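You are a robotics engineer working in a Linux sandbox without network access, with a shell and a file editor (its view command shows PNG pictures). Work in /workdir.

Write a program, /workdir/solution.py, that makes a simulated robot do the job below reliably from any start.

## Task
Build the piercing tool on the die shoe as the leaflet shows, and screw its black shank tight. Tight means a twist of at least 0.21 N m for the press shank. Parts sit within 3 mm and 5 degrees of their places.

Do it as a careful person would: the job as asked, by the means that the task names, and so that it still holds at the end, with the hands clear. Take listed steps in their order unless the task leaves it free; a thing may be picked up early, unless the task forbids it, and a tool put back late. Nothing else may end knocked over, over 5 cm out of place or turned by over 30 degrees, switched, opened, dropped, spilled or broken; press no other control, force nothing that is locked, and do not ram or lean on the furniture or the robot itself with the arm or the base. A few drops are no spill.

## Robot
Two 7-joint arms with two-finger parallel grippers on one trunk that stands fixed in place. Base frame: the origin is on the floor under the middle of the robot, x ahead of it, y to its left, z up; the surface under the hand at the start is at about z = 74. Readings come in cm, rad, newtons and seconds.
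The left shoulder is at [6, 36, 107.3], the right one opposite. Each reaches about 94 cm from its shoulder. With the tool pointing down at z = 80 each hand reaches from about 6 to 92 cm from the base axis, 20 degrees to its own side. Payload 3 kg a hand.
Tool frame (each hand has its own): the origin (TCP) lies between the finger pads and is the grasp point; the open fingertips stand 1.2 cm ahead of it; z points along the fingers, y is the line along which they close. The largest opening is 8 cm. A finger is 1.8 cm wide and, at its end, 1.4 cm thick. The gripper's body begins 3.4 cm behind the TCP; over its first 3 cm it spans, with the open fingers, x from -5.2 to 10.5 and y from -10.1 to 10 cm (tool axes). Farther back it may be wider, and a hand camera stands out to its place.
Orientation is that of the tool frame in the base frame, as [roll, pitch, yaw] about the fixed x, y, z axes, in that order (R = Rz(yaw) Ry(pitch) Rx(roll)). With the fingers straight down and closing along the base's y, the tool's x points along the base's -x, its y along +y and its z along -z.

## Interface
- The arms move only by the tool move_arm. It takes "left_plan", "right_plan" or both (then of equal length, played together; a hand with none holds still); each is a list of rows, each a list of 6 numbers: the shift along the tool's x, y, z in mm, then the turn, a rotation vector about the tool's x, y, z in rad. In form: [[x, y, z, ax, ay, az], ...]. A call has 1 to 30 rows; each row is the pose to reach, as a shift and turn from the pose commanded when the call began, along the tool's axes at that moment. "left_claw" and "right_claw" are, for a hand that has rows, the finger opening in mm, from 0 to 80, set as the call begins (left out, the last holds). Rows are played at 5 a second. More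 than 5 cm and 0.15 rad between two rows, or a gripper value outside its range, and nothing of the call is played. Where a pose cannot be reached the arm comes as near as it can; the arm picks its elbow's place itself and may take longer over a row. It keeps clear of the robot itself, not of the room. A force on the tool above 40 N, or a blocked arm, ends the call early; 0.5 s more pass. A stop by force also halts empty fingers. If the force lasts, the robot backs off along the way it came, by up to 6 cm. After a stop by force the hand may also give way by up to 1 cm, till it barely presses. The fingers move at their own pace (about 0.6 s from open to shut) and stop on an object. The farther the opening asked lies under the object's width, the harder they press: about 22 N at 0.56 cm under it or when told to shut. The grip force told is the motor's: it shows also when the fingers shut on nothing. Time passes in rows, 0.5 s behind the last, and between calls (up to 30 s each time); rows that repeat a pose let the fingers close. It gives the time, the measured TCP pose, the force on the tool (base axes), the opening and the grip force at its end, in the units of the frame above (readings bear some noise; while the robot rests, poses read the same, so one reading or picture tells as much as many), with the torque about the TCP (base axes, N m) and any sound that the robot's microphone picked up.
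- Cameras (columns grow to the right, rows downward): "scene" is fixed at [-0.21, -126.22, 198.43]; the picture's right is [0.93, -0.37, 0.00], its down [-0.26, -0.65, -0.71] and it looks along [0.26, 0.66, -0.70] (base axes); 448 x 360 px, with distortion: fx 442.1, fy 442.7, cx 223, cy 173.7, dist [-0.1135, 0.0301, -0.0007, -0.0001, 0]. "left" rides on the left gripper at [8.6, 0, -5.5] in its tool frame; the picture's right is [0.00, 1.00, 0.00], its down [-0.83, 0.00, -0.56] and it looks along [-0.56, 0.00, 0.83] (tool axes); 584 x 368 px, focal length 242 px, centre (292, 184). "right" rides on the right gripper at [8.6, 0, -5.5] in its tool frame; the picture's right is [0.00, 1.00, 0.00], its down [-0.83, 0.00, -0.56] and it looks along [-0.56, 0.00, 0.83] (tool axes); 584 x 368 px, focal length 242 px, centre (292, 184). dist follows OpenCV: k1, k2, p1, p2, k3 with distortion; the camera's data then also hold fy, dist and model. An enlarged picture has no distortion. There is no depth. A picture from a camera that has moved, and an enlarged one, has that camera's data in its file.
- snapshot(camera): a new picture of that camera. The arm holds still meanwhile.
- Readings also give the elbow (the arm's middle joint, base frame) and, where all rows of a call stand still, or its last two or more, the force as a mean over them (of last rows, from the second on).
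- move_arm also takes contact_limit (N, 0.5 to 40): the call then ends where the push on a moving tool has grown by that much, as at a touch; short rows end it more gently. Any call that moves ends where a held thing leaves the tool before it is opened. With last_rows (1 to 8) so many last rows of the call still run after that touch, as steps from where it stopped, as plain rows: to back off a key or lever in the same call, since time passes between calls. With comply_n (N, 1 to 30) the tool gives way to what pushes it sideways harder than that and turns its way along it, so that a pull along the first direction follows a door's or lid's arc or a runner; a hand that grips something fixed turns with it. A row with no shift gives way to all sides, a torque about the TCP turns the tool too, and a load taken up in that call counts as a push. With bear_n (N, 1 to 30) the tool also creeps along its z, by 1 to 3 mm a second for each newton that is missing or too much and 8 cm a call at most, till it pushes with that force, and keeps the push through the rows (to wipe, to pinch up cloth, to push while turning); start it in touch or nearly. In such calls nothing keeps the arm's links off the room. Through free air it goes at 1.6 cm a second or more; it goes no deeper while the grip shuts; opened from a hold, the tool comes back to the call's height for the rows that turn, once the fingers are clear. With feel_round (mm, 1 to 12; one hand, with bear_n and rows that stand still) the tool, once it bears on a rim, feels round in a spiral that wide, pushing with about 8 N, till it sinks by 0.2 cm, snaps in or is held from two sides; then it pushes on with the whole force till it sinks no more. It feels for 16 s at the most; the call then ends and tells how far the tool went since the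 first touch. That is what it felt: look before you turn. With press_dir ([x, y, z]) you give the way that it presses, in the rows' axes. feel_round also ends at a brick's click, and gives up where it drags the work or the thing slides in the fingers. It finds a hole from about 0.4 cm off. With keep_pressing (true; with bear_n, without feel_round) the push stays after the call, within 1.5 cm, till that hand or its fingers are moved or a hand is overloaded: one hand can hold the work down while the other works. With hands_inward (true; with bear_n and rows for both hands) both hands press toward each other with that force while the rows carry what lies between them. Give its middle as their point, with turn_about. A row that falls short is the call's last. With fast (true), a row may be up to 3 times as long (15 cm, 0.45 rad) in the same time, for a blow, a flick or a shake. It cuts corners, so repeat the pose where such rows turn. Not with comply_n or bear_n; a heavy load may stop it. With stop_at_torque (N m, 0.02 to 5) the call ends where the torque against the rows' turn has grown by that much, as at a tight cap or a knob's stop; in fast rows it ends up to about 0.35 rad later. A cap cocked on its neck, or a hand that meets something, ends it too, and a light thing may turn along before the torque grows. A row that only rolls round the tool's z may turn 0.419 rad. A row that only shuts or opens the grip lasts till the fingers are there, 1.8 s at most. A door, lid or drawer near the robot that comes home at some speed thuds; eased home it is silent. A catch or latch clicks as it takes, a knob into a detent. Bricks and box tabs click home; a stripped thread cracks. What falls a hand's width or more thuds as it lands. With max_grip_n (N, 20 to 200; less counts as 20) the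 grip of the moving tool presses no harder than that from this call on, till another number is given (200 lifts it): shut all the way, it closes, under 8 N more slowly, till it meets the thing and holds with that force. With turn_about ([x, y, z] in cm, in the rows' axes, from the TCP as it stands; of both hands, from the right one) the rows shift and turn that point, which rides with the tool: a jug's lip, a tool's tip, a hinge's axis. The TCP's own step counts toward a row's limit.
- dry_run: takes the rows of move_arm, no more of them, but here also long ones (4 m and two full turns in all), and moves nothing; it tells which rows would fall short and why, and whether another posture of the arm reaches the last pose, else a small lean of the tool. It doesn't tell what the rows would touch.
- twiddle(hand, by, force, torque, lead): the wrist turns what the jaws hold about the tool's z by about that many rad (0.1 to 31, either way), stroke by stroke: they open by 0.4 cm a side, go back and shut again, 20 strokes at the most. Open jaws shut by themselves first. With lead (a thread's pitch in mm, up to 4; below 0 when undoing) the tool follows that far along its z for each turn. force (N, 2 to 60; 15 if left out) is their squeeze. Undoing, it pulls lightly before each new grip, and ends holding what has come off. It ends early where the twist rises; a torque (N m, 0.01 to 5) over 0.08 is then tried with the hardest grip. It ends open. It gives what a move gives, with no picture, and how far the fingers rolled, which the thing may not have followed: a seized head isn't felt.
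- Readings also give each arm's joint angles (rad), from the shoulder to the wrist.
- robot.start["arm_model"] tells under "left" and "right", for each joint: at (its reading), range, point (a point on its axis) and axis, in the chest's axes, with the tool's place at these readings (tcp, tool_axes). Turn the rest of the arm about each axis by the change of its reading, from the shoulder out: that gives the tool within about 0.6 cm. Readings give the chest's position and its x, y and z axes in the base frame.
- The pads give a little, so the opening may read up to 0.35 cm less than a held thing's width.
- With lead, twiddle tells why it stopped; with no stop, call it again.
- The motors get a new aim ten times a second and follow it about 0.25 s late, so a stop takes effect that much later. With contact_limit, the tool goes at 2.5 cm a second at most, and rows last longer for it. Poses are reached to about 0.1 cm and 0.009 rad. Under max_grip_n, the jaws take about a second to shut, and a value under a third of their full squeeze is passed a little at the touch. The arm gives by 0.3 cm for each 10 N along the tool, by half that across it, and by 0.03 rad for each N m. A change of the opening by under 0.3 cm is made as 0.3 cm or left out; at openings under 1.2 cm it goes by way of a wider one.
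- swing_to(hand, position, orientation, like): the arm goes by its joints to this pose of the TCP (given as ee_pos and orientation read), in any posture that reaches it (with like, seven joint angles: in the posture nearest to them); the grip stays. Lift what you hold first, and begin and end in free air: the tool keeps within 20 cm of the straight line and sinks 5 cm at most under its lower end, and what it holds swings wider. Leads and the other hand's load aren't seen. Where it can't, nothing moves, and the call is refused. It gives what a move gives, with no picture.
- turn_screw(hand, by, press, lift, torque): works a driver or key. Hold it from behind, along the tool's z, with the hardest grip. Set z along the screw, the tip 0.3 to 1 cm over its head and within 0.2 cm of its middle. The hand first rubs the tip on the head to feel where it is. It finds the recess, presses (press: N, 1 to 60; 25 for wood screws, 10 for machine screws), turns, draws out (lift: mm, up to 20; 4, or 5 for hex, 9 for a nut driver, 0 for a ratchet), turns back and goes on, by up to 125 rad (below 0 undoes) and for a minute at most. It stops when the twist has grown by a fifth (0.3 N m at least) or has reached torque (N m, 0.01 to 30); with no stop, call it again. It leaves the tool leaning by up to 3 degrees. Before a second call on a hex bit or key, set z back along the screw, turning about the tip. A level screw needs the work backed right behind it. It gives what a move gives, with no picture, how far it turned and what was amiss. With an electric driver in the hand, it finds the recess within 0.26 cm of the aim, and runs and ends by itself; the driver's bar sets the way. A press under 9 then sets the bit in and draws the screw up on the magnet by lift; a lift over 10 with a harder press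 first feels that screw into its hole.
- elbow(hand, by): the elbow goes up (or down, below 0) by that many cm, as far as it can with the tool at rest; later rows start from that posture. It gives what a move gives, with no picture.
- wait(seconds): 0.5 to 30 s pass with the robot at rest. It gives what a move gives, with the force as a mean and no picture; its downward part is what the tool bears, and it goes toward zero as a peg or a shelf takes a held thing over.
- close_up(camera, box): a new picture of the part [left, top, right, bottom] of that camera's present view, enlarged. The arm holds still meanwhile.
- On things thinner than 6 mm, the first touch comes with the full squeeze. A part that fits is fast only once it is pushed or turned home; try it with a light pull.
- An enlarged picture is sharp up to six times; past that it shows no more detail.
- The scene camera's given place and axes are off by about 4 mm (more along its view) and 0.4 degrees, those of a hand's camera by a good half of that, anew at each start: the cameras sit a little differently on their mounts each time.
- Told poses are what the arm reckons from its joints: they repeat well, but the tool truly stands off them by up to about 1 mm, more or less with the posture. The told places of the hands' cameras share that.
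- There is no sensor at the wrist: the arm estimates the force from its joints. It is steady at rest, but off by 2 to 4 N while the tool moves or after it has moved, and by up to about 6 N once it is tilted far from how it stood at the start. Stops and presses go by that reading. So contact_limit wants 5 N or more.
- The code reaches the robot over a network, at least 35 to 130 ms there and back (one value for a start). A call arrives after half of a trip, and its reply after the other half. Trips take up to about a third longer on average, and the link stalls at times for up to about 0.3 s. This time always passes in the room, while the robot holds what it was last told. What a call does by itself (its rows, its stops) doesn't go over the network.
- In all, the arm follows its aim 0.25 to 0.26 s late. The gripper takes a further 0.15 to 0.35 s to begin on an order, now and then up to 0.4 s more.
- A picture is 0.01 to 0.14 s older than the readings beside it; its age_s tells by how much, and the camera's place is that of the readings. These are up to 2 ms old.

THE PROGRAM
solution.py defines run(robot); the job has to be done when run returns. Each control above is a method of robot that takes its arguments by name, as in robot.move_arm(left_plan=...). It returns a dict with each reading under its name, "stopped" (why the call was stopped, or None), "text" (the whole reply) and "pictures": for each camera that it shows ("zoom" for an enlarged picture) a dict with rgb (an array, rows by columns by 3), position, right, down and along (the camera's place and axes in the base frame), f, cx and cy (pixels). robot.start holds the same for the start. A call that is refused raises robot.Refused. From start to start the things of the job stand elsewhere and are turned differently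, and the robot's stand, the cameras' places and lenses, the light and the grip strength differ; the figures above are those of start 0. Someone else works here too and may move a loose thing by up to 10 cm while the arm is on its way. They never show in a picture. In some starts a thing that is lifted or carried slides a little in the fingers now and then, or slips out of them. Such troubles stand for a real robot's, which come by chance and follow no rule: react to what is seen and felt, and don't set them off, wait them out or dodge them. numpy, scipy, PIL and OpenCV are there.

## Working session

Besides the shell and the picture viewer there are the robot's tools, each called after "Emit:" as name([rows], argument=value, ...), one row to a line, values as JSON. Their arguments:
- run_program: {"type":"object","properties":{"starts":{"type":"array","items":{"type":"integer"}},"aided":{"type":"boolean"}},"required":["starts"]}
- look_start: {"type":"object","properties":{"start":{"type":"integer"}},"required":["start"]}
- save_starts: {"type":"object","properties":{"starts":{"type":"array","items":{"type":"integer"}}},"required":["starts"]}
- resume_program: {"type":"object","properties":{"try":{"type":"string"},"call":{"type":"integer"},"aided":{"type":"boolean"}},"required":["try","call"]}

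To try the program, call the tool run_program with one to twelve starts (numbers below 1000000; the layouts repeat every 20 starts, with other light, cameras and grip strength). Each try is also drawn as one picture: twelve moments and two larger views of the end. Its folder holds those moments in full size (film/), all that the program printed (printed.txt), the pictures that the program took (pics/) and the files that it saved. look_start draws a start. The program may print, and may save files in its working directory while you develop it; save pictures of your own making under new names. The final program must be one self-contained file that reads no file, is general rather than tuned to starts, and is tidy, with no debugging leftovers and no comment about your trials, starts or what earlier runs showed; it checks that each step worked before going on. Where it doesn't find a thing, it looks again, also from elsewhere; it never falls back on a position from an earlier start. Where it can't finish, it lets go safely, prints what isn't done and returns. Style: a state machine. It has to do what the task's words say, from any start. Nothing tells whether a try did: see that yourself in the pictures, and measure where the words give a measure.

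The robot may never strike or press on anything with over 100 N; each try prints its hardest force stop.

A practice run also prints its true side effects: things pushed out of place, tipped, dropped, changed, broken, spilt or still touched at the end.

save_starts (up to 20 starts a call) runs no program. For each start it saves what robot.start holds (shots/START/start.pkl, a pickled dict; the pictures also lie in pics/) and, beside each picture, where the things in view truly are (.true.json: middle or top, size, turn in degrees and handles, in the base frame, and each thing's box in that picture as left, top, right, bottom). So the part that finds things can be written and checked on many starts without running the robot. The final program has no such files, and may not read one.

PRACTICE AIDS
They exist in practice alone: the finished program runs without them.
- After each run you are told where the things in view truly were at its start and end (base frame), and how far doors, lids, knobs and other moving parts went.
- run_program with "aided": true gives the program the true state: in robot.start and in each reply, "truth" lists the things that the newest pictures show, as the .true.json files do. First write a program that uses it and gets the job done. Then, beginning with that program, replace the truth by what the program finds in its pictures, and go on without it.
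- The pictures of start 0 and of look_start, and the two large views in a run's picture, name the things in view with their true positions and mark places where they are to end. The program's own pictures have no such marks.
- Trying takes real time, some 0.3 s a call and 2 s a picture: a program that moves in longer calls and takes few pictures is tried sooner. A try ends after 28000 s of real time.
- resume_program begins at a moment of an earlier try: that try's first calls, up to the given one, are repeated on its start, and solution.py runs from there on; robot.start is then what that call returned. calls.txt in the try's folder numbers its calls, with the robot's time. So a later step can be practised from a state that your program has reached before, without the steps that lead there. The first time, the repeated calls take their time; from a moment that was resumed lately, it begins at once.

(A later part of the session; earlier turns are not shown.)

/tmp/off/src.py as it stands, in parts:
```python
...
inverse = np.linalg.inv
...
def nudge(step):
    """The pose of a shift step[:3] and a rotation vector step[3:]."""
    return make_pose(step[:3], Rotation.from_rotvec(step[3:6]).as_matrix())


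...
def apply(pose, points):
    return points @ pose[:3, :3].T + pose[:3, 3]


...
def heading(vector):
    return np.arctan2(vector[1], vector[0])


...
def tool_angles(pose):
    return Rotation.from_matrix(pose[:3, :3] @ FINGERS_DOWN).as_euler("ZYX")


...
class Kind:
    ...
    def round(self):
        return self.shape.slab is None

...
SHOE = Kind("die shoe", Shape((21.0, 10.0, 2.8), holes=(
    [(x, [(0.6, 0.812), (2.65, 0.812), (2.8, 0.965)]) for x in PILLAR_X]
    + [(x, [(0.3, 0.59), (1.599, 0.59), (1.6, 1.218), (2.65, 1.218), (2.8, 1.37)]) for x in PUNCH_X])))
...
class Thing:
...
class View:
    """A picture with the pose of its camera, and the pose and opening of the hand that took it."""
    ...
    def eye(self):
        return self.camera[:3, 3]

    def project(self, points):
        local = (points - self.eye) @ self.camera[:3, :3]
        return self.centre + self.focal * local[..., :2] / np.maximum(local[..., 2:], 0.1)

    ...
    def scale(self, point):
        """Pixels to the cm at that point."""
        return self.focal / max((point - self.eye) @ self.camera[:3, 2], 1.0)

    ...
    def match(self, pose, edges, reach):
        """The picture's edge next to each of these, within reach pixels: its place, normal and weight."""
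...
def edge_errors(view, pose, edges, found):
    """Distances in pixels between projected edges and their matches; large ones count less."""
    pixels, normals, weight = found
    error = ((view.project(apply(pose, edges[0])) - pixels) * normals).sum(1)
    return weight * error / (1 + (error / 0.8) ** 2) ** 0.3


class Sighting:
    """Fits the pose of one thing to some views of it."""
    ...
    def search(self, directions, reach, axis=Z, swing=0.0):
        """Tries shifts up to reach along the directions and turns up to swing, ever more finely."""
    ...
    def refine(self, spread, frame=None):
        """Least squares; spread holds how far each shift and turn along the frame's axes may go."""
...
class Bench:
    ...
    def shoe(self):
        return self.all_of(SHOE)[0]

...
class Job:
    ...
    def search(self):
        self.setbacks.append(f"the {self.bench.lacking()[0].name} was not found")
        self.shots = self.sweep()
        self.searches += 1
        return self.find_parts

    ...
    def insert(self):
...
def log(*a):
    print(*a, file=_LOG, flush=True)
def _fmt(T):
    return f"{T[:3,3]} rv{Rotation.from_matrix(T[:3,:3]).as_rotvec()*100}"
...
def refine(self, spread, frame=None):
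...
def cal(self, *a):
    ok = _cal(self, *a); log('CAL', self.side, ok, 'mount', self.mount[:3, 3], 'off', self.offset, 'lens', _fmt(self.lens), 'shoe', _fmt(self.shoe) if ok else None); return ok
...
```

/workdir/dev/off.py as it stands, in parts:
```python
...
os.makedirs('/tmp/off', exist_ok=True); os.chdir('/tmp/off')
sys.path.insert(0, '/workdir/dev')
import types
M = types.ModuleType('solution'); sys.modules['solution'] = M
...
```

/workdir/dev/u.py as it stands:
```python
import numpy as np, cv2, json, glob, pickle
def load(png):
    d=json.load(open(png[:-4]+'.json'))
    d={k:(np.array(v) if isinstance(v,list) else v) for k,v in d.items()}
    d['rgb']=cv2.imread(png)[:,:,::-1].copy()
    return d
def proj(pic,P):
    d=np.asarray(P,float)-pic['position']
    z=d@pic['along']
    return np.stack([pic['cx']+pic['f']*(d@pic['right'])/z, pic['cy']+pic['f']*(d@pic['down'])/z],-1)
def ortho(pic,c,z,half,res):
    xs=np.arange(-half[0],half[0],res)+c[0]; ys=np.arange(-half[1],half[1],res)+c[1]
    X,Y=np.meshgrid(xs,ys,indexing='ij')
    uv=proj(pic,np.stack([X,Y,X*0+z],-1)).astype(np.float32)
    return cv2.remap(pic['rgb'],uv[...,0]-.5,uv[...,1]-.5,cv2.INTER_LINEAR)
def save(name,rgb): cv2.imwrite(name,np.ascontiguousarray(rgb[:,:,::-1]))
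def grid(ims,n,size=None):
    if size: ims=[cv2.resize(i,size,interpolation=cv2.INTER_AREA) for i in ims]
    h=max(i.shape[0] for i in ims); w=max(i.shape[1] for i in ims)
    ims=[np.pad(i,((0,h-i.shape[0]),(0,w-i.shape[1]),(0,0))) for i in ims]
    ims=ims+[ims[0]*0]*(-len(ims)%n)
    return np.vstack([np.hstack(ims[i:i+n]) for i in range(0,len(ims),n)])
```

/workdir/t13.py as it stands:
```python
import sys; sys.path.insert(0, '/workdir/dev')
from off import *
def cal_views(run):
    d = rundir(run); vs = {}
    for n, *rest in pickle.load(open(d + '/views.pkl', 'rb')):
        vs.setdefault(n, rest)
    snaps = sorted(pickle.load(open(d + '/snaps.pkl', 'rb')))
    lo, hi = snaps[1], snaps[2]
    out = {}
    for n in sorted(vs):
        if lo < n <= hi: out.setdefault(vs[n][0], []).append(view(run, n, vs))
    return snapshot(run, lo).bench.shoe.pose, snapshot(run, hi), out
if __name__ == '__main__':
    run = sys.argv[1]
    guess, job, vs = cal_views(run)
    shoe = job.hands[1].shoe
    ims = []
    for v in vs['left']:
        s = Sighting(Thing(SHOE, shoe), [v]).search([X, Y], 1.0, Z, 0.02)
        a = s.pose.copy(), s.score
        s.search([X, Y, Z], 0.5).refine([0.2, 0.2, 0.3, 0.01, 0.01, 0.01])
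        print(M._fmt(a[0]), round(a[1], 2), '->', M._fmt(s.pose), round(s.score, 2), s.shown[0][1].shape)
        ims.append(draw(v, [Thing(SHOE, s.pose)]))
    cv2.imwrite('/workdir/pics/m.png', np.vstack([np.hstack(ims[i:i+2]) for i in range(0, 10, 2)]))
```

View /workdir/pics/m.png

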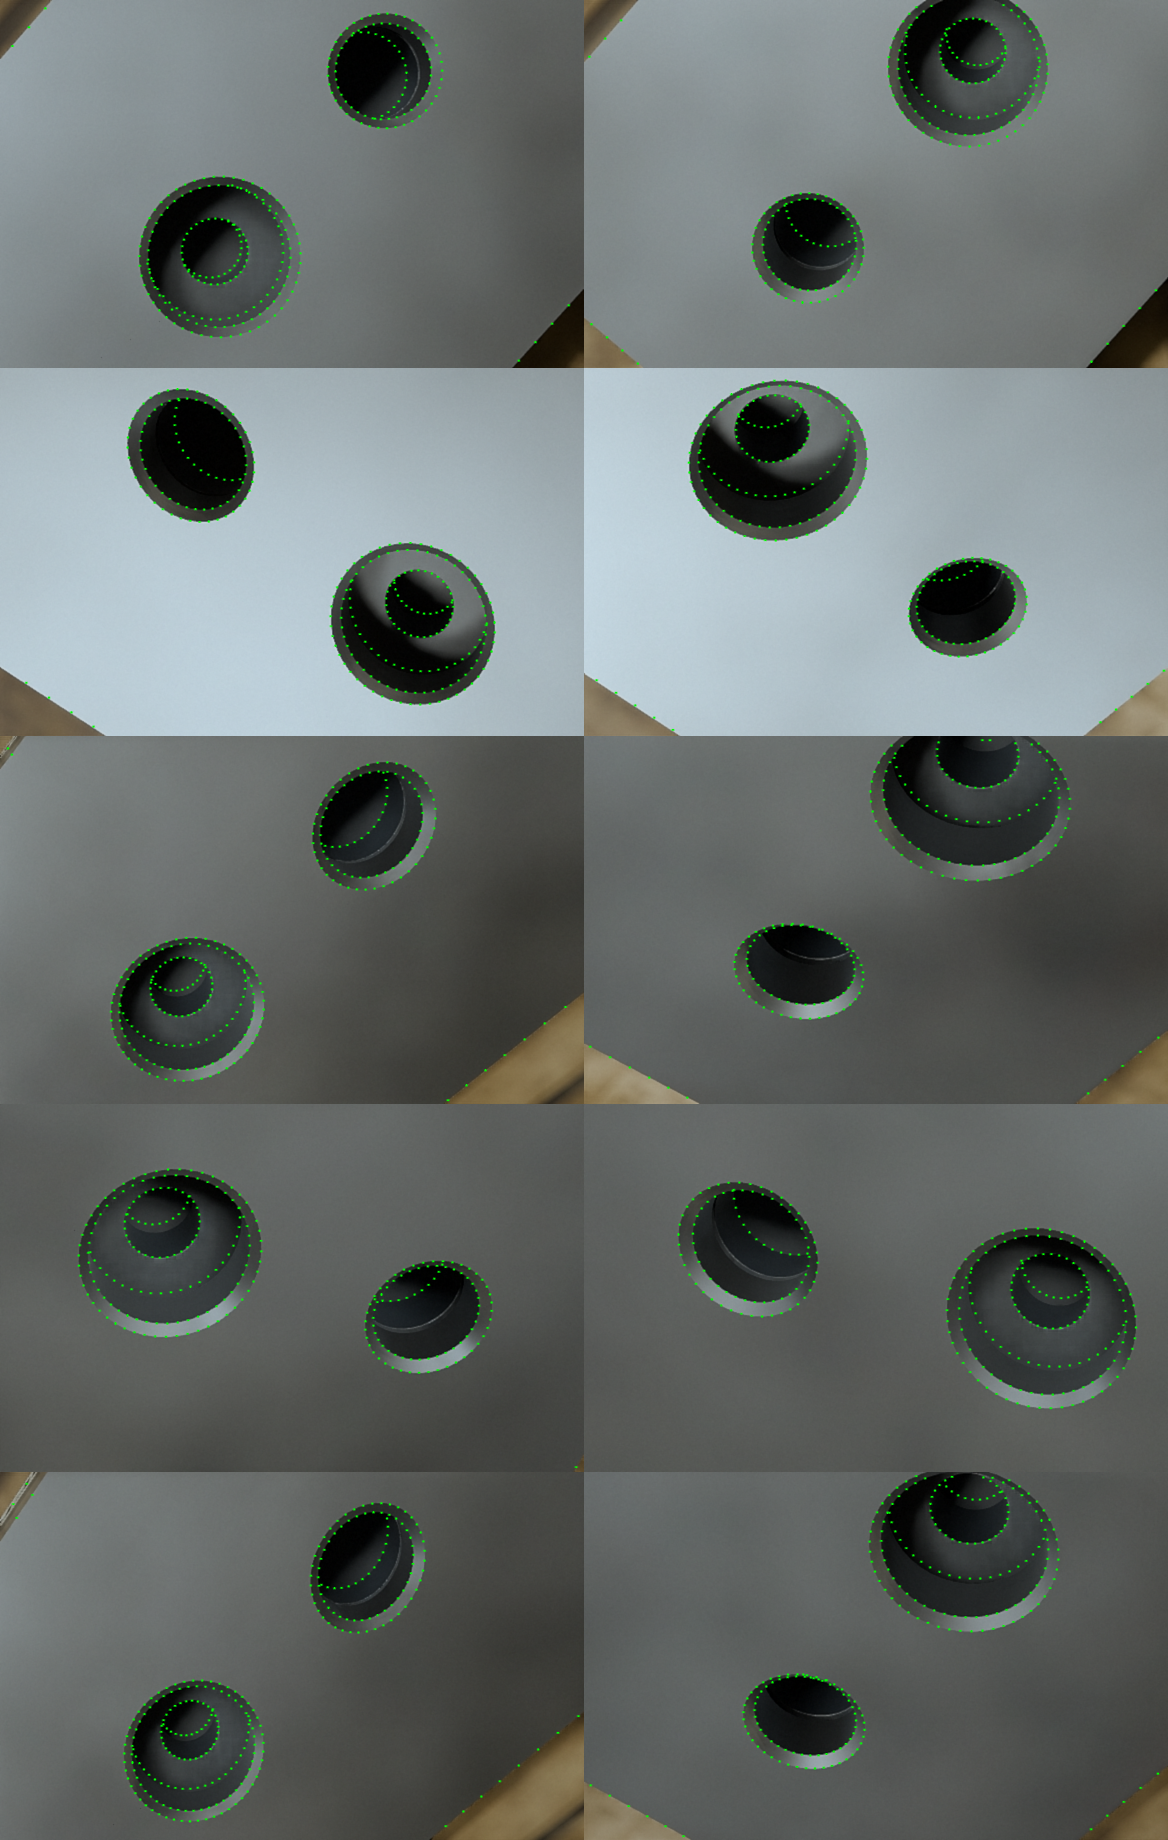

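```bash
cd /workdir && cat > t14.py <<'EOF'
import sys; sys.path.insert(0, '/workdir')
from t13 import *
def solve(views, shoe):
    seen = []
    for view in views:
        s = Sighting(Thing(SHOE, shoe), [view]).search([X, Y], 1.0, Z, 0.02)
        s.search([X, Y, Z], 0.5).refine([0.2, 0.2, 0.3, 0.01, 0.01, 0.01])
        if s.score > 0.3:
            edges = s.shown[0][1]; seen.append((view, edges, view.match(s.pose, edges, 2)))
    spread = np.array([0.2] * 3 + [0.004] * 3 + [1.0] * 3 + [0.001, 0.001, 0.03])
    def ee(view, pose, edges, found, knee):
        pixels, normals, weight = found
        error = ((view.project(apply(pose, edges[0])) - pixels) * normals).sum(1)
        return weight * error / (1 + (error / knee) ** 2) ** 0.3
    def errors(trial, knee):
        step = trial * spread
        return np.concatenate([ee(view, view.camera @ inverse(nudge(step[:6])) @ inverse(view.camera) @ shoe @ nudge(step[6:]), edges, found, knee) for view, edges, found in seen] + [6 * trial])
    out = []
    for knees in ((0.8,), (50, 0.8), (50, 5, 2, 0.8), (50,), (50, 2.5)):
        x = np.zeros(12)
        for k in knees:
            r = least_squares(errors, x, args=(k,)); x = r.x
        step = x * spread; sh = shoe @ nudge(step[6:])
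        e = errors(x, 1e9)[:-12]
        out.append(f"   {str(knees):18s} cost {0.5*(errors(x,0.8)**2).sum():7.0f} nfev {r.nfev:3d} rms {np.sqrt((e**2).mean()):.2f} lens {M._fmt(nudge(step[:6]))} shoe {M._fmt(sh)}")
    return out
def one(run):
    guess, job, vs = cal_views(run); txt = [run]
    for side in vs:
        txt += [side] + solve(vs[side], guess if side == list(vs)[0] else [h for h in job.hands if h.side != side][0].shoe)
    return '\n'.join(txt)
if __name__ == '__main__':
    from multiprocessing import Pool
    for t in Pool(4).imap(one, sys.argv[1:]): print(t)
EOF
nproc; OMP_NUM_THREADS=1 python3 t14.py 047_start104 047_start107 047_start106 047_start102
```

```text
2
047_start104
right
   (0.8,)             cost     282 nfev  16 rms 0.57 lens [-0.12  0.25 -0.05] rv[ 0.21 -0.02 -0.21] shoe [41.93 -4.98 73.97] rv[  -0.      0.   -156.95]
   (50, 0.8)          cost     282 nfev  12 rms 0.57 lens [-0.12  0.25 -0.05] rv[ 0.21 -0.02 -0.21] shoe [41.93 -4.98 73.97] rv[  -0.      0.   -156.95]
   (50, 5, 2, 0.8)    cost     282 nfev  12 rms 0.57 lens [-0.12  0.25 -0.05] rv[ 0.21 -0.02 -0.21] shoe [41.93 -4.98 73.97] rv[  -0.      0.   -156.95]
   (50,)              cost     286 nfev   5 rms 0.56 lens [-0.12  0.27 -0.06] rv[ 0.27 -0.04 -0.2 ] shoe [41.93 -4.98 73.98] rv[  -0.02   -0.01 -156.97]
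   (50, 2.5)          cost     285 nfev   6 rms 0.56 lens [-0.12  0.26 -0.06] rv[ 0.26 -0.04 -0.2 ] shoe [41.93 -4.98 73.98] rv[  -0.01   -0.   -156.97]
left
   (0.8,)             cost     778 nfev  22 rms 0.96 lens [ 0.35  0.18 -0.31] rv[-0.49 -0.94  0.77] shoe [41.96 -4.83 73.94] rv[   0.04    0.05 -158.65]
   (50, 0.8)          cost     778 nfev  21 rms 0.96 lens [ 0.35  0.18 -0.31] rv[-0.49 -0.94  0.77] shoe [41.96 -4.83 73.94] rv[   0.04    0.05 -158.65]
   (50, 5, 2, 0.8)    cost     778 nfev  19 rms 0.96 lens [ 0.35  0.18 -0.31] rv[-0.49 -0.94  0.77] shoe [41.96 -4.83 73.94] rv[   0.04    0.05 -158.65]
   (50,)              cost     825 nfev   6 rms 0.83 lens [ 0.38  0.18 -0.3 ] rv[-0.5  -1.09  0.9 ] shoe [41.96 -4.83 73.94] rv[   0.11    0.14 -158.7 ]
   (50, 2.5)          cost     808 nfev   8 rms 0.85 lens [ 0.38  0.18 -0.3 ] rv[-0.53 -1.1   0.86] shoe [41.96 -4.83 73.94] rv[   0.08    0.1  -158.71]
047_start107
right
   (0.8,)             cost     448 nfev  23 rms 0.72 lens [ 0.22 -0.17  0.42] rv[ 0.1  -0.16 -0.02] shoe [47.03  5.   74.04] rv[   0.01    0.01 -157.54]
   (50, 0.8)          cost     448 nfev  24 rms 0.72 lens [ 0.22 -0.17  0.42] rv[ 0.1  -0.16 -0.02] shoe [47.03  5.   74.04] rv[   0.01    0.01 -157.54]
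   (50, 5, 2, 0.8)    cost     448 nfev  23 rms 0.72 lens [ 0.22 -0.17  0.42] rv[ 0.1  -0.16 -0.02] shoe [47.03  5.   74.04] rv[   0.01    0.01 -157.54]
   (50,)              cost     455 nfev   5 rms 0.69 lens [ 0.22 -0.18  0.43] rv[ 0.07 -0.19 -0.07] shoe [47.03  5.01 74.03] rv[   0.02    0.02 -157.5 ]
   (50, 2.5)          cost     454 nfev   6 rms 0.69 lens [ 0.22 -0.18  0.43] rv[ 0.07 -0.19 -0.07] shoe [47.03  5.01 74.03] rv[   0.02    0.02 -157.5 ]
left
   (0.8,)             cost     275 nfev  13 rms 0.56 lens [-0.02 -0.12  0.06] rv[ 0.27 -0.45 -0.06] shoe [46.98  5.05 73.98] rv[   0.03    0.04 -157.42]
   (50, 0.8)          cost     275 nfev   9 rms 0.56 lens [-0.02 -0.12  0.06] rv[ 0.27 -0.45 -0.06] shoe [46.98  5.05 73.98] rv[   0.03    0.04 -157.42]
   (50, 5, 2, 0.8)    cost     275 nfev   8 rms 0.56 lens [-0.02 -0.12  0.06] rv[ 0.27 -0.45 -0.06] shoe [46.98  5.05 73.98] rv[   0.03    0.04 -157.42]
   (50,)              cost     282 nfev   5 rms 0.54 lens [-0.01 -0.12  0.06] rv[ 0.3  -0.5  -0.08] shoe [46.97  5.05 73.98] rv[   0.06    0.09 -157.4 ]
   (50, 2.5)          cost     279 nfev   5 rms 0.55 lens [-0.01 -0.12  0.06] rv[ 0.29 -0.49 -0.08] shoe [46.97  5.05 73.98] rv[   0.05    0.08 -157.4 ]
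047_start106
right
   (0.8,)             cost     235 nfev  12 rms 0.48 lens [-0.26 -0.13 -0.09] rv[-0.02 -0.05  0.3 ] shoe [52.05 -5.05 74.03] rv[  -0.01    0.   -157.45]
   (50, 0.8)          cost     235 nfev   8 rms 0.48 lens [-0.26 -0.13 -0.09] rv[-0.02 -0.05  0.3 ] shoe [52.05 -5.05 74.03] rv[  -0.01    0.   -157.45]
   (50, 5, 2, 0.8)    cost     235 nfev   8 rms 0.48 lens [-0.26 -0.13 -0.09] rv[-0.02 -0.05  0.3 ] shoe [52.05 -5.05 74.03] rv[  -0.01    0.   -157.45]
   (50,)              cost     236 nfev   7 rms 0.48 lens [-0.26 -0.13 -0.09] rv[-0.03 -0.04  0.31] shoe [52.05 -5.05 74.03] rv[  -0.01    0.01 -157.46]
   (50, 2.5)          cost     235 nfev   5 rms 0.48 lens [-0.26 -0.13 -0.09] rv[-0.03 -0.04  0.31] shoe [52.05 -5.05 74.03] rv[  -0.01    0.01 -157.46]
left
   (0.8,)             cost     236 nfev  13 rms 0.54 lens [ 0.03 -0.03 -0.06] rv[ 0.16  0.19 -0.07] shoe [51.91 -5.   73.85] rv[  -0.03   -0.   -157.17]
   (50, 0.8)          cost     236 nfev   8 rms 0.54 lens [ 0.03 -0.03 -0.06] rv[ 0.16  0.19 -0.07] shoe [51.91 -5.   73.85] rv[  -0.03   -0.   -157.17]
   (50, 5, 2, 0.8)    cost     236 nfev   8 rms 0.54 lens [ 0.03 -0.03 -0.06] rv[ 0.16  0.19 -0.07] shoe [51.91 -5.   73.85] rv[  -0.03   -0.   -157.17]
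   (50,)              cost     237 nfev   6 rms 0.54 lens [ 0.03 -0.02 -0.06] rv[ 0.18  0.2  -0.07] shoe [51.91 -5.   73.85] rv[  -0.05   -0.   -157.17]
   (50, 2.5)          cost     237 nfev   5 rms 0.54 lens [ 0.03 -0.02 -0.06] rv[ 0.18  0.2  -0.07] shoe [51.91 -5.   73.85] rv[  -0.05   -0.   -157.17]
047_start102
right
   (0.8,)             cost     252 nfev  14 rms 0.52 lens [ 0.07  0.06 -0.13] rv[-0.11 -0.51 -0.05] shoe [47.02  0.08 74.  ] rv[   0.01    0.01 -157.35]
   (50, 0.8)          cost     252 nfev   9 rms 0.52 lens [ 0.07  0.06 -0.13] rv[-0.11 -0.51 -0.05] shoe [47.02  0.08 74.  ] rv[   0.01    0.01 -157.35]
   (50, 5, 2, 0.8)    cost     252 nfev   8 rms 0.52 lens [ 0.07  0.06 -0.13] rv[-0.11 -0.51 -0.05] shoe [47.02  0.08 74.  ] rv[   0.01    0.01 -157.35]
   (50,)              cost     254 nfev   5 rms 0.51 lens [ 0.07  0.06 -0.13] rv[-0.11 -0.54 -0.06] shoe [47.02  0.07 74.  ] rv[   0.02    0.02 -157.34]
   (50, 2.5)          cost     254 nfev   4 rms 0.51 lens [ 0.07  0.06 -0.13] rv[-0.11 -0.54 -0.06] shoe [47.02  0.07 74.  ] rv[   0.02    0.02 -157.35]
left
   (0.8,)             cost     260 nfev  18 rms 0.57 lens [ 0.09 -0.08 -0.14] rv[ 0.04  0.   -0.14] shoe [47.03  0.02 73.96] rv[   0.02    0.02 -156.83]
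   (50, 0.8)          cost     260 nfev  13 rms 0.57 lens [ 0.09 -0.08 -0.14] rv[ 0.04  0.   -0.14] shoe [47.03  0.02 73.96] rv[   0.02    0.02 -156.83]
   (50, 5, 2, 0.8)    cost     260 nfev  12 rms 0.57 lens [ 0.09 -0.08 -0.14] rv[ 0.04  0.   -0.14] shoe [47.03  0.02 73.96] rv[   0.02    0.02 -156.83]
   (50,)              cost     264 nfev   6 rms 0.56 lens [ 0.09 -0.08 -0.14] rv[ 0.03 -0.   -0.13] shoe [47.03  0.02 73.97] rv[   0.03    0.02 -156.81]
   (50, 2.5)          cost     263 nfev   5 rms 0.57 lens [ 0.09 -0.08 -0.14] rv[ 0.03 -0.   -0.14] shoe [47.03  0.02 73.97] rv[   0.03    0.02 -156.81]
```

```bash
cd /workdir && cat > t15.py <<'EOF'
import sys; sys.path.insert(0, '/workdir')
from t13 import *
import json
run, side = sys.argv[1:3]
guess, job, vs = cal_views(run)
h = [h for h in job.hands if h.side == side][0]
for view in vs[side]:
    v = View({'rgb': view.rgb, 'f': view.focal, 'cx': view.centre[0] + .5, 'cy': view.centre[1] + .5}, view.camera @ h.lens, view.tool, view.opening)
    s = Sighting(Thing(SHOE, h.shoe), [v]).search([X, Y], 0.3, Z, 0.02).refine([0.2, 0.2, 0.3, 0.01, 0.01, 0.01])
    e = s.shown[0][1]; p, n, w = v.match(s.pose, e, 2)
    d = v.project(apply(h.shoe, e[0])) - v.project(apply(s.pose, e[0]))
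    print(np.round(tool_angles(view.tool), 2), 'px', d.mean(0), d.std(0), 'scale', round(v.scale(h.shoe[:3, 3])), M._fmt(inverse(h.shoe) @ s.pose), 'f', round(v.focal))
EOF
python3 t15.py 047_start104 left; python3 t15.py 047_start104 right; python3 t15.py 047_start102 left; ls runs/047_start104/pics | head -50 | tail -12; cat runs/047_start104/pics/$(ls runs/047_start104/pics | grep json | sed -n 30p); sed -n 44,62p runs/047_start104/calls.txt | cut -c1-200
```

```text
[-0.85  0.55  0.  ] px [-1.19  1.18] [0.46 0.67] scale 52 [-0.03  0.02  0.05] rv[-0.11 -0.04  0.55] f 1452
[-0.85  0.55  0.  ] px [-1.79 -1.74] [0.48 0.89] scale 53 [-0.02  0.    0.08] rv[-0.33 -0.19  0.53] f 1454
[-2.46 -0.    0.  ] px [ 0.25 -0.16] [0.54 0.46] scale 51 [-0.01  0.02  0.02] rv[-0.36  0.27  0.37] f 1212
[-2.46 -0.    0.  ] px [-0.85  1.4 ] [0.32 0.55] scale 61 [-0.    0.   -0.01] rv[-0.35  0.55  0.1 ] f 1454
[-0.85 -0.    0.  ] px [ 1.18 -0.73] [0.14 0.21] scale 46 [ 0.02 -0.01 -0.  ] rv[-0.24 -0.07 -0.1 ] f 894
[-0.85 -0.    0.  ] px [ 1.09 -0.29] [0.21 0.22] scale 69 [ 0.01 -0.02  0.  ] rv[-0.33  0.14  0.07] f 1342
[ 0.25 -0.    0.01] px [-0.24 -0.38] [0.24 0.28] scale 61 [-0.   -0.01  0.01] rv[ 0.01  0.32 -0.04] f 1452
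[ 0.25 -0.    0.01] px [-0.45  0.15] [0.17 0.12] scale 61 [-0.01  0.   -0.01] rv[0.13 0.19 0.02] f 1449
[-0.85 -0.2   0.  ] px [ 0.56 -0.75] [0.16 0.4 ] scale 43 [ 0.02 -0.   -0.02] rv[-0.1   0.07 -0.22] f 915
[-0.85 -0.2   0.  ] px [0.5  0.57] [0.16 0.29] scale 68 [ 0.02  0.   -0.03] rv[-0.11  0.13 -0.07] f 1452
[0.72 0.55 0.  ] px [ 0.04 -0.03] [0.04 0.06] scale 53 [ 0.01 -0.    0.01] rv[-0.06 -0.11  0.01] f 1454
[0.72 0.55 0.  ] px [ 0.31 -0.3 ] [0.05 0.1 ] scale 53 [0.   0.01 0.  ] rv[-0.07 -0.16 -0.05] f 1452
[ 2.32  0.   -0.  ] px [-0.22 -0.34] [0.13 0.18] scale 62 [ 0.   -0.    0.01] rv[-0.11  0.19 -0.01] f 1454
[ 2.32  0.   -0.  ] px [-0.54  0.03] [0.11 0.16] scale 48 [ 0.01 -0.01 -0.  ] rv[-0.15  0.03 -0.13] f 1128
[ 0.72  0.   -0.  ] px [0.7  1.03] [0.13 0.17] scale 72 [ 0.02 -0.02  0.  ] rv[-0.35 -0.18 -0.08] f 1402
[ 0.72  0.   -0.  ] px [-0.11  0.29] [0.08 0.13] scale 51 [ 0.    0.   -0.02] rv[-0.05 -0.16 -0.01] f 986
[-0.37 -0.   -0.  ] px [-0.48  0.4 ] [0.14 0.13] scale 60 [-0.01 -0.01  0.01] rv[-0.19  0.02 -0.08] f 1420
[-0.37 -0.   -0.  ] px [-0.05  0.58] [0.15 0.12] scale 61 [-0.01 -0.02  0.02] rv[-0.3   0.   -0.03] f 1452
[ 0.72 -0.2  -0.  ] px [ 0.66 -0.85] [0.12 0.24] scale 68 [ 0.02 -0.01  0.04] rv[-0.31 -0.24 -0.14] f 1452
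[ 0.72 -0.2  -0.  ] px [ 0.42 -0.71] [0.11 0.07] scale 47 [0.   0.01 0.01] rv[ 0.03 -0.11 -0.  ] f 1015
[-0.71  0.55  0.01] px [ 0.07 -0.21] [0.15 0.11] scale 53 [-0.    0.01 -0.02] rv[ 0.27  0.21 -0.05] f 1452
[-0.71  0.55  0.01] px [-0.06  0.75] [0.11 0.21] scale 53 [-0.01  0.   -0.02] rv[ 0.11  0.13 -0.09] f 1452
[-2.32  0.   -0.  ] px [-0.1  -0.82] [0.11 0.2 ] scale 48 [ 0.01 -0.01 -0.02] rv[-0.1   0.06  0.05] f 1127
[-2.32  0.   -0.  ] px [-0.5  -0.16] [0.05 0.08] scale 62 [0.01 0.01 0.  ] rv[ 0.18 -0.   -0.  ] f 1452
[-0.72  0.    0.  ] px [-0.52  0.34] [0.19 0.1 ] scale 51 [-0.01 -0.    0.01] rv[ 0.15  0.11 -0.03] f 998
[-0.72  0.    0.  ] px [0.05 0.3 ] [0.1  0.11] scale 73 [-0.02 -0.02  0.02] rv[-0.12  0.17  0.08] f 1408
[ 0.38 -0.   -0.01] px [ 0.55 -0.39] [0.12 0.05] scale 62 [ 0.02 -0.    0.03] rv[ 0.02 -0.1  -0.01] f 1454
[ 0.38 -0.   -0.01] px [ 0.92 -0.9 ] [0.23 0.12] scale 61 [0.01 0.01 0.02] rv[ 0.1  -0.1   0.06] f 1426
[-0.72 -0.2  -0.  ] px [-0.16  0.39] [0.19 0.19] scale 48 [-0.01 -0.01  0.02] rv[ 0.15 -0.06 -0.05] f 1026
[-0.72 -0.2  -0.  ] px [-0.08  0.3 ] [0.12 0.16] scale 68 [-0.02 -0.02  0.03] rv[-0.09  0.13  0.09] f 1454
045_zoom.json
045_zoom.png
046_zoom.json
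046_zoom.png
048_zoom.json
048_zoom.png
049_zoom.json
049_zoom.png
052_zoom.json
052_zoom.png
053_zoom.json
053_zoom.png
{"position": [36.16, 1.59, 91.44], "right": [0.7528, 0.6582, 0.0019], "down": [0.5426, -0.6222, 0.5643], "along": [0.3725, -0.4238, -0.8256], "f": 894.0, "cx": 89.0, "cy": 455.1, "age_s": 0.036}44 58.9 s close_up
45 65.1 s move_arm
46 69.7 s move_arm
47 69.8 s close_up
48 69.8 s close_up
49 73.8 s move_arm
50 73.9 s close_up
51 73.9 s close_up
52 77.7 s move_arm
53 77.8 s close_up
54 77.8 s close_up
55 80.8 s move_arm
56 80.9 s close_up
57 81.0 s close_up
58 83.9 s move_arm
59 84.0 s close_up
60 84.0 s close_up
61 114.8 s move_arm
62 116.0 s move_arm
```

```bash
cd /workdir && cat > t16.py <<'EOF'
import sys; sys.path.insert(0, '/workdir')
from t13 import *
def one(run):
    try:
        guess, job, vs = cal_views(run); out = {}
        for side in vs:
            shoe = guess if side == list(vs)[0] else [h for h in job.hands if h.side != side][0].shoe
            seen = []
            for i, view in enumerate(vs[side]):
                s = Sighting(Thing(SHOE, shoe), [view]).search([X, Y], 1.0, Z, 0.02)
                s.search([X, Y, Z], 0.5).refine([0.2, 0.2, 0.3, 0.01, 0.01, 0.01])
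                if s.score > 0.3:
                    edges = s.shown[0][1]; seen.append((i // 2, view.camera, view.tool, view.focal, view.centre, edges, view.match(s.pose, edges, 2)))
            if len(vs[side]) == 10: out[run, side] = shoe, seen
        return out
    except Exception as e:
        return {}
if __name__ == '__main__':
    from multiprocessing import Pool
    runs = {}
    for d in sorted(glob.glob('/workdir/runs/0[2-4]*')):
        if os.path.exists(d + '/snaps.pkl') and 'STATE survey  #0' in open(d + '/log.txt').readline(): runs[d.split('start')[1]] = os.path.basename(d)
    print(len(runs)); data = {}
    for t in Pool(2).imap(one, runs.values()): data.update(t)
    print(len(data)); pickle.dump(data, open('/workdir/cal.pkl', 'wb'))
EOF
time OMP_NUM_THREADS=1 python3 t16.py
```

```text
45
88
real	1m41.989s
user	3m8.233s
sys	0m7.261s
```

```bash
cd /workdir && cat > t17.py <<'EOF'
import sys; sys.path.insert(0, '/workdir/dev')
from off import *
data = pickle.load(open('/workdir/cal.pkl', 'rb'))
def solve(shoe, seen, sh, rot, yawp=0.03):
    vs = []
    for k, camera, tool, focal, centre, edges, found in seen:
        v = View({'rgb': np.zeros((2, 2, 3)), 'f': focal, 'cx': centre[0] + .5, 'cy': centre[1] + .5}, camera, tool, 8)
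        vs.append((k, v, edges[:, ::2], [f[::2] for f in found]))
    n = 5 if sh else 0
    spread = np.array([0.2] * 3 + [0.004] * 3 + [1.0] * 3 + [0.001, 0.001, yawp] + ([sh] * 3 + [rot] * 3) * n)
    def errors(trial):
        step = (trial * spread).reshape(-1, 6)
        lens, s = inverse(nudge(step[0])), shoe @ nudge(step[1])
        own = [v.tool @ nudge(step[2 + k]) @ inverse(v.tool) if n else np.eye(4) for k, v, *_ in vs]
        return np.concatenate([1.41 * edge_errors(v, v.camera @ lens @ inverse(v.camera) @ o @ s, edges, found) for o, (k, v, edges, found) in zip(own, vs)] + [6 * trial])
    step = (least_squares(errors, np.zeros(len(spread))).x * spread).reshape(-1, 6)
    return step[0], shoe @ nudge(step[1]), step[2:]
def one(a):
    key, cfg = a
    lens, shoe, own = solve(*data[key], *cfg)
    p = shoe[:3, 3]; yaw = heading(shoe[:3, 0])
    return np.r_[(p[0] - 2 + 2.5) % 5 - 2.5, (p[1] + 2.5) % 5 - 2.5, p[2] - 74, 100 * ((yaw + np.pi / 4) % (np.pi / 2) - np.pi / 4), lens[:3], 100 * lens[3:], np.sqrt((own[:, :3] ** 2).mean()) if len(own) else 0, 100 * np.sqrt((own[:, 3:] ** 2).mean()) if len(own) else 0]
if __name__ == '__main__':
    from multiprocessing import Pool
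    np.set_printoptions(precision=3)
    with Pool(2) as pool:
        for cfg in eval(sys.argv[1]):
            r = np.array(pool.map(one, [(k, cfg) for k in data]))
            print(cfg, 'rms', np.sqrt((r ** 2).mean(0)), '\n      max', abs(r).max(0)[:4], 'mean', r.mean(0)[:4], list(data)[abs(r[:, 3]).argmax()], flush=True)
EOF
time OMP_NUM_THREADS=1 python3 t17.py "[(0,0),(0.02,0.0005),(0.04,0.001)]"
```

```text
(0, 0) rms [0.037 0.042 0.039 0.286 0.165 0.137 0.254 0.26  0.271 0.271 0.    0.   ] 
      max [0.1   0.175 0.152 1.566] mean [-0.004  0.007 -0.003 -0.009] ('047_start104', 'left')
(0.02, 0.0005) rms [0.037 0.042 0.039 0.249 0.154 0.132 0.247 0.201 0.208 0.204 0.005 0.005] 
      max [0.1   0.176 0.151 1.287] mean [-0.004  0.007 -0.002 -0.005] ('047_start104', 'left')
(0.04, 0.001) rms [0.037 0.041 0.048 0.224 0.147 0.128 0.229 0.181 0.178 0.13  0.009 0.01 ] 
      max [0.099 0.175 0.149 0.832] mean [-0.004  0.007  0.001  0.002] ('047_start104', 'left')
real	0m32.336s
user	1m1.955s
sys	0m0.379s
```

```bash
cd /workdir && cat > t18.py <<'EOF'
import sys; sys.path.insert(0, '/workdir')
from t17 import *
np.set_printoptions(precision=3)
shoe, seen = data['047_start104', 'left']
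for out in (None, 0, 1, 2, 3, 4):
    lens, s, own = solve(shoe, [e for e in seen if e[0] != out], 0, 0)
    print(out, lens * (1, 1, 1, 100, 100, 100), M._fmt(s))
for cfg in ((0.1, 0.002), (0.2, 0.004)):
    lens, s, own = solve(shoe, seen, *cfg)
    print(cfg, lens * (1, 1, 1, 100, 100, 100), M._fmt(s)); print(own * (1, 1, 1, 100, 100, 100))
EOF
python3 t18.py; grep -n "left_joint\|left joints" runs/047_start104/log.txt | head -3;  for n in 039 040 042 043 045 046 048 049; do cat runs/047_start104/pics/${n}_zoom.json; echo; done
```

```text
None [ 0.353  0.181 -0.308 -0.492 -0.944  0.769] [41.96  -4.833 73.94 ] rv[   0.04     0.048 -158.645]
0 [ 0.283  0.143 -0.271 -0.477 -0.462  0.137] [41.953 -4.837 73.876] rv[   0.019    0.027 -157.933]
1 [ 0.34   0.168 -0.311 -0.46  -0.88   0.702] [41.946 -4.835 73.923] rv[   0.02     0.027 -158.644]
2 [ 0.228  0.224 -0.294 -0.315 -0.471  1.087] [41.963 -4.83  73.944] rv[   0.054    0.059 -158.659]
3 [ 0.318  0.15  -0.298 -0.623 -0.754  0.825] [41.969 -4.846 73.914] rv[   0.036    0.042 -158.474]
4 [ 0.326  0.196 -0.293 -0.429 -0.838  0.762] [41.964 -4.831 73.941] rv[   0.038    0.047 -158.465]
(0.1, 0.002) [ 0.167  0.123 -0.187 -0.472 -0.052 -0.006] [41.959 -4.851 73.811] rv[   0.05     0.056 -157.521]
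[[ 0.09   0.093 -0.014 -0.018  0.043 -0.09 ]
 [-0.004 -0.024  0.003  0.072  0.042 -0.143]
 [-0.025 -0.046  0.022 -0.015  0.031  0.048]
 [-0.019 -0.01   0.003 -0.07  -0.029  0.095]
 [-0.043 -0.055  0.042  0.009  0.011  0.071]]
(0.2, 0.004) [ 0.13   0.072 -0.079 -0.379 -0.045 -0.065] [41.936 -4.874 73.691] rv[   0.032    0.039 -157.452]
[[ 0.151  0.088  0.006 -0.029  0.11  -0.13 ]
 [ 0.018 -0.05   0.008  0.169  0.117 -0.21 ]
 [-0.036 -0.055  0.028 -0.063  0.108  0.079]
 [-0.044 -0.044  0.01  -0.153 -0.057  0.113]
 [-0.073 -0.069  0.053 -0.026  0.061  0.131]]
{"position": [38.21, -7.64, 100.99], "right": [-0.6617, 0.7498, 0.0016], "down": [0.7489, 0.6609, 0.0493], "along": [0.0359, 0.0339, -0.9988], "f": 1451.7, "cx": 518.3, "cy": 182.8, "age_s": 0.022}

{"position": [47.32, -10.92, 96.42], "right": [-0.7313, -0.6821, 0.0001], "down": [-0.5645, 0.6053, 0.5612], "along": [-0.3829, 0.4103, -0.8276], "f": 1128.3, "cx": 84.5, "cy": 607.9, "age_s": 0.035}

{"position": [35.08, -10.32, 91.37], "right": [-0.6604, 0.7509, -0.0], "down": [0.6218, 0.5468, 0.5608], "along": [0.4211, 0.3703, -0.828], "f": 1401.5, "cx": 24.4, "cy": 68.3, "age_s": 0.021}
{"position": [35.08, -10.32, 91.37], "right": [-0.6604, 0.7509, -0.0], "down": [0.6218, 0.5468, 0.5608], "along": [0.4211, 0.3703, -0.828], "f": 986.0, "cx": 558.4, "cy": 450.2, "age_s": 0.025}
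{"position": [33.46, -1.53, 96.32], "right": [0.3662, 0.9305, 0.0005], "down": [0.7672, -0.3023, 0.5657], "along": [0.5265, -0.2067, -0.8247], "f": 1420.2, "cx": -39.9, "cy": 584.2, "age_s": 0.031}
{"position": [33.46, -1.53, 96.32], "right": [0.3662, 0.9305, 0.0005], "down": [0.7672, -0.3023, 0.5657], "along": [0.5265, -0.2068, -0.8247], "f": 1451.7, "cx": 586.9, "cy": 356.6, "age_s": 0.035}cat: runs/047_start104/pics/040_zoom.json: No such file or directory
cat: runs/047_start104/pics/043_zoom.json: No such file or directory
```

```bash
cd /workdir && sed -i 's/def solve(shoe, seen, sh, rot, yawp=0.03):/def solve(shoe, seen, sh, rot, yawp=0.03, lr=0.004, zp=1.0):/; s/\[0.004\] \* 3 + \[1.0\] \* 3/[lr] * 3 + [1.0, 1.0, zp]/' t17.py && python3 - <<'EOF'
import pickle, numpy as np
d = pickle.load(open('/workdir/cal.pkl', 'rb'))
for side in ('right', 'left'):
    g = np.array([[(s[0,3]-2+2.5)%5-2.5, (s[1,3]+2.5)%5-2.5, s[2,3]-74, 100*((np.arctan2(s[1,0], s[0,0])+np.pi/4)%(np.pi/2)-np.pi/4)] for (r, h), (s, _) in d.items() if h == side])
    print(side, 'guess rms', np.sqrt((g**2).mean(0)).round(3), 'max', abs(g).max(0).round(3))
EOF
time OMP_NUM_THREADS=1 python3 t17.py "[(0.04,1e-6),(0.04,1e-6,0.03,0.002),(0.04,0.001,0.03,0.002),(0.03,1e-6,0.03,0.0015),(0,0,0.03,0.001),(0,0,0.03,0.0005),(0.04,1e-6,0.006,0.002)]"
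```

```text
right guess rms [0.196 0.188 0.    0.473] max [0.45  0.413 0.    1.714]
left guess rms [0.035 0.035 0.034 0.216] max [0.075 0.102 0.075 0.552]
(0.04, 1e-06) rms [0.037 0.042 0.046 0.223 0.148 0.128 0.231 0.187 0.185 0.139 0.01  0.   ] 
      max [0.1   0.175 0.15  0.884] mean [-0.004  0.007  0.     0.001] ('047_start104', 'left')
(0.04, 1e-06, 0.03, 0.002) rms [0.037 0.042 0.046 0.248 0.154 0.136 0.231 0.096 0.094 0.058 0.011 0.   ] 
      max [0.1   0.175 0.151 0.73 ] mean [-0.004  0.007  0.001  0.006] ('038_start67', 'left')
(0.04, 0.001, 0.03, 0.002) rms [0.037 0.042 0.047 0.25  0.154 0.135 0.229 0.089 0.088 0.053 0.01  0.012] 
      max [0.1   0.174 0.151 0.73 ] mean [-0.004  0.007  0.001  0.007] ('038_start67', 'left')
(0.03, 1e-06, 0.03, 0.0015) rms [0.037 0.042 0.04  0.253 0.159 0.141 0.241 0.068 0.067 0.049 0.01  0.   ] 
      max [0.101 0.175 0.154 0.731] mean [-0.004  0.007 -0.     0.007] ('038_start67', 'left')
(0, 0, 0.03, 0.001) rms [0.038 0.042 0.04  0.24  0.165 0.148 0.254 0.055 0.06  0.079 0.    0.   ] 
      max [0.103 0.175 0.162 0.705] mean [-0.004  0.007 -0.003  0.014] ('038_start67', 'left')
(0, 0, 0.03, 0.0005) rms [0.038 0.042 0.041 0.265 0.167 0.152 0.253 0.015 0.016 0.022 0.    0.   ] 
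      max [0.103 0.174 0.164 0.68 ] mean [-0.004  0.007 -0.003  0.015] ('038_start75', 'left')
(0.04, 1e-06, 0.006, 0.002) rms [0.037 0.042 0.046 0.226 0.154 0.135 0.231 0.096 0.096 0.077 0.011 0.   ] 
      max [0.1   0.174 0.151 0.653] mean [-0.004  0.007  0.001  0.008] ('038_start67', 'left')
real	1m19.422s
user	2m32.525s
sys	0m0.723s
```

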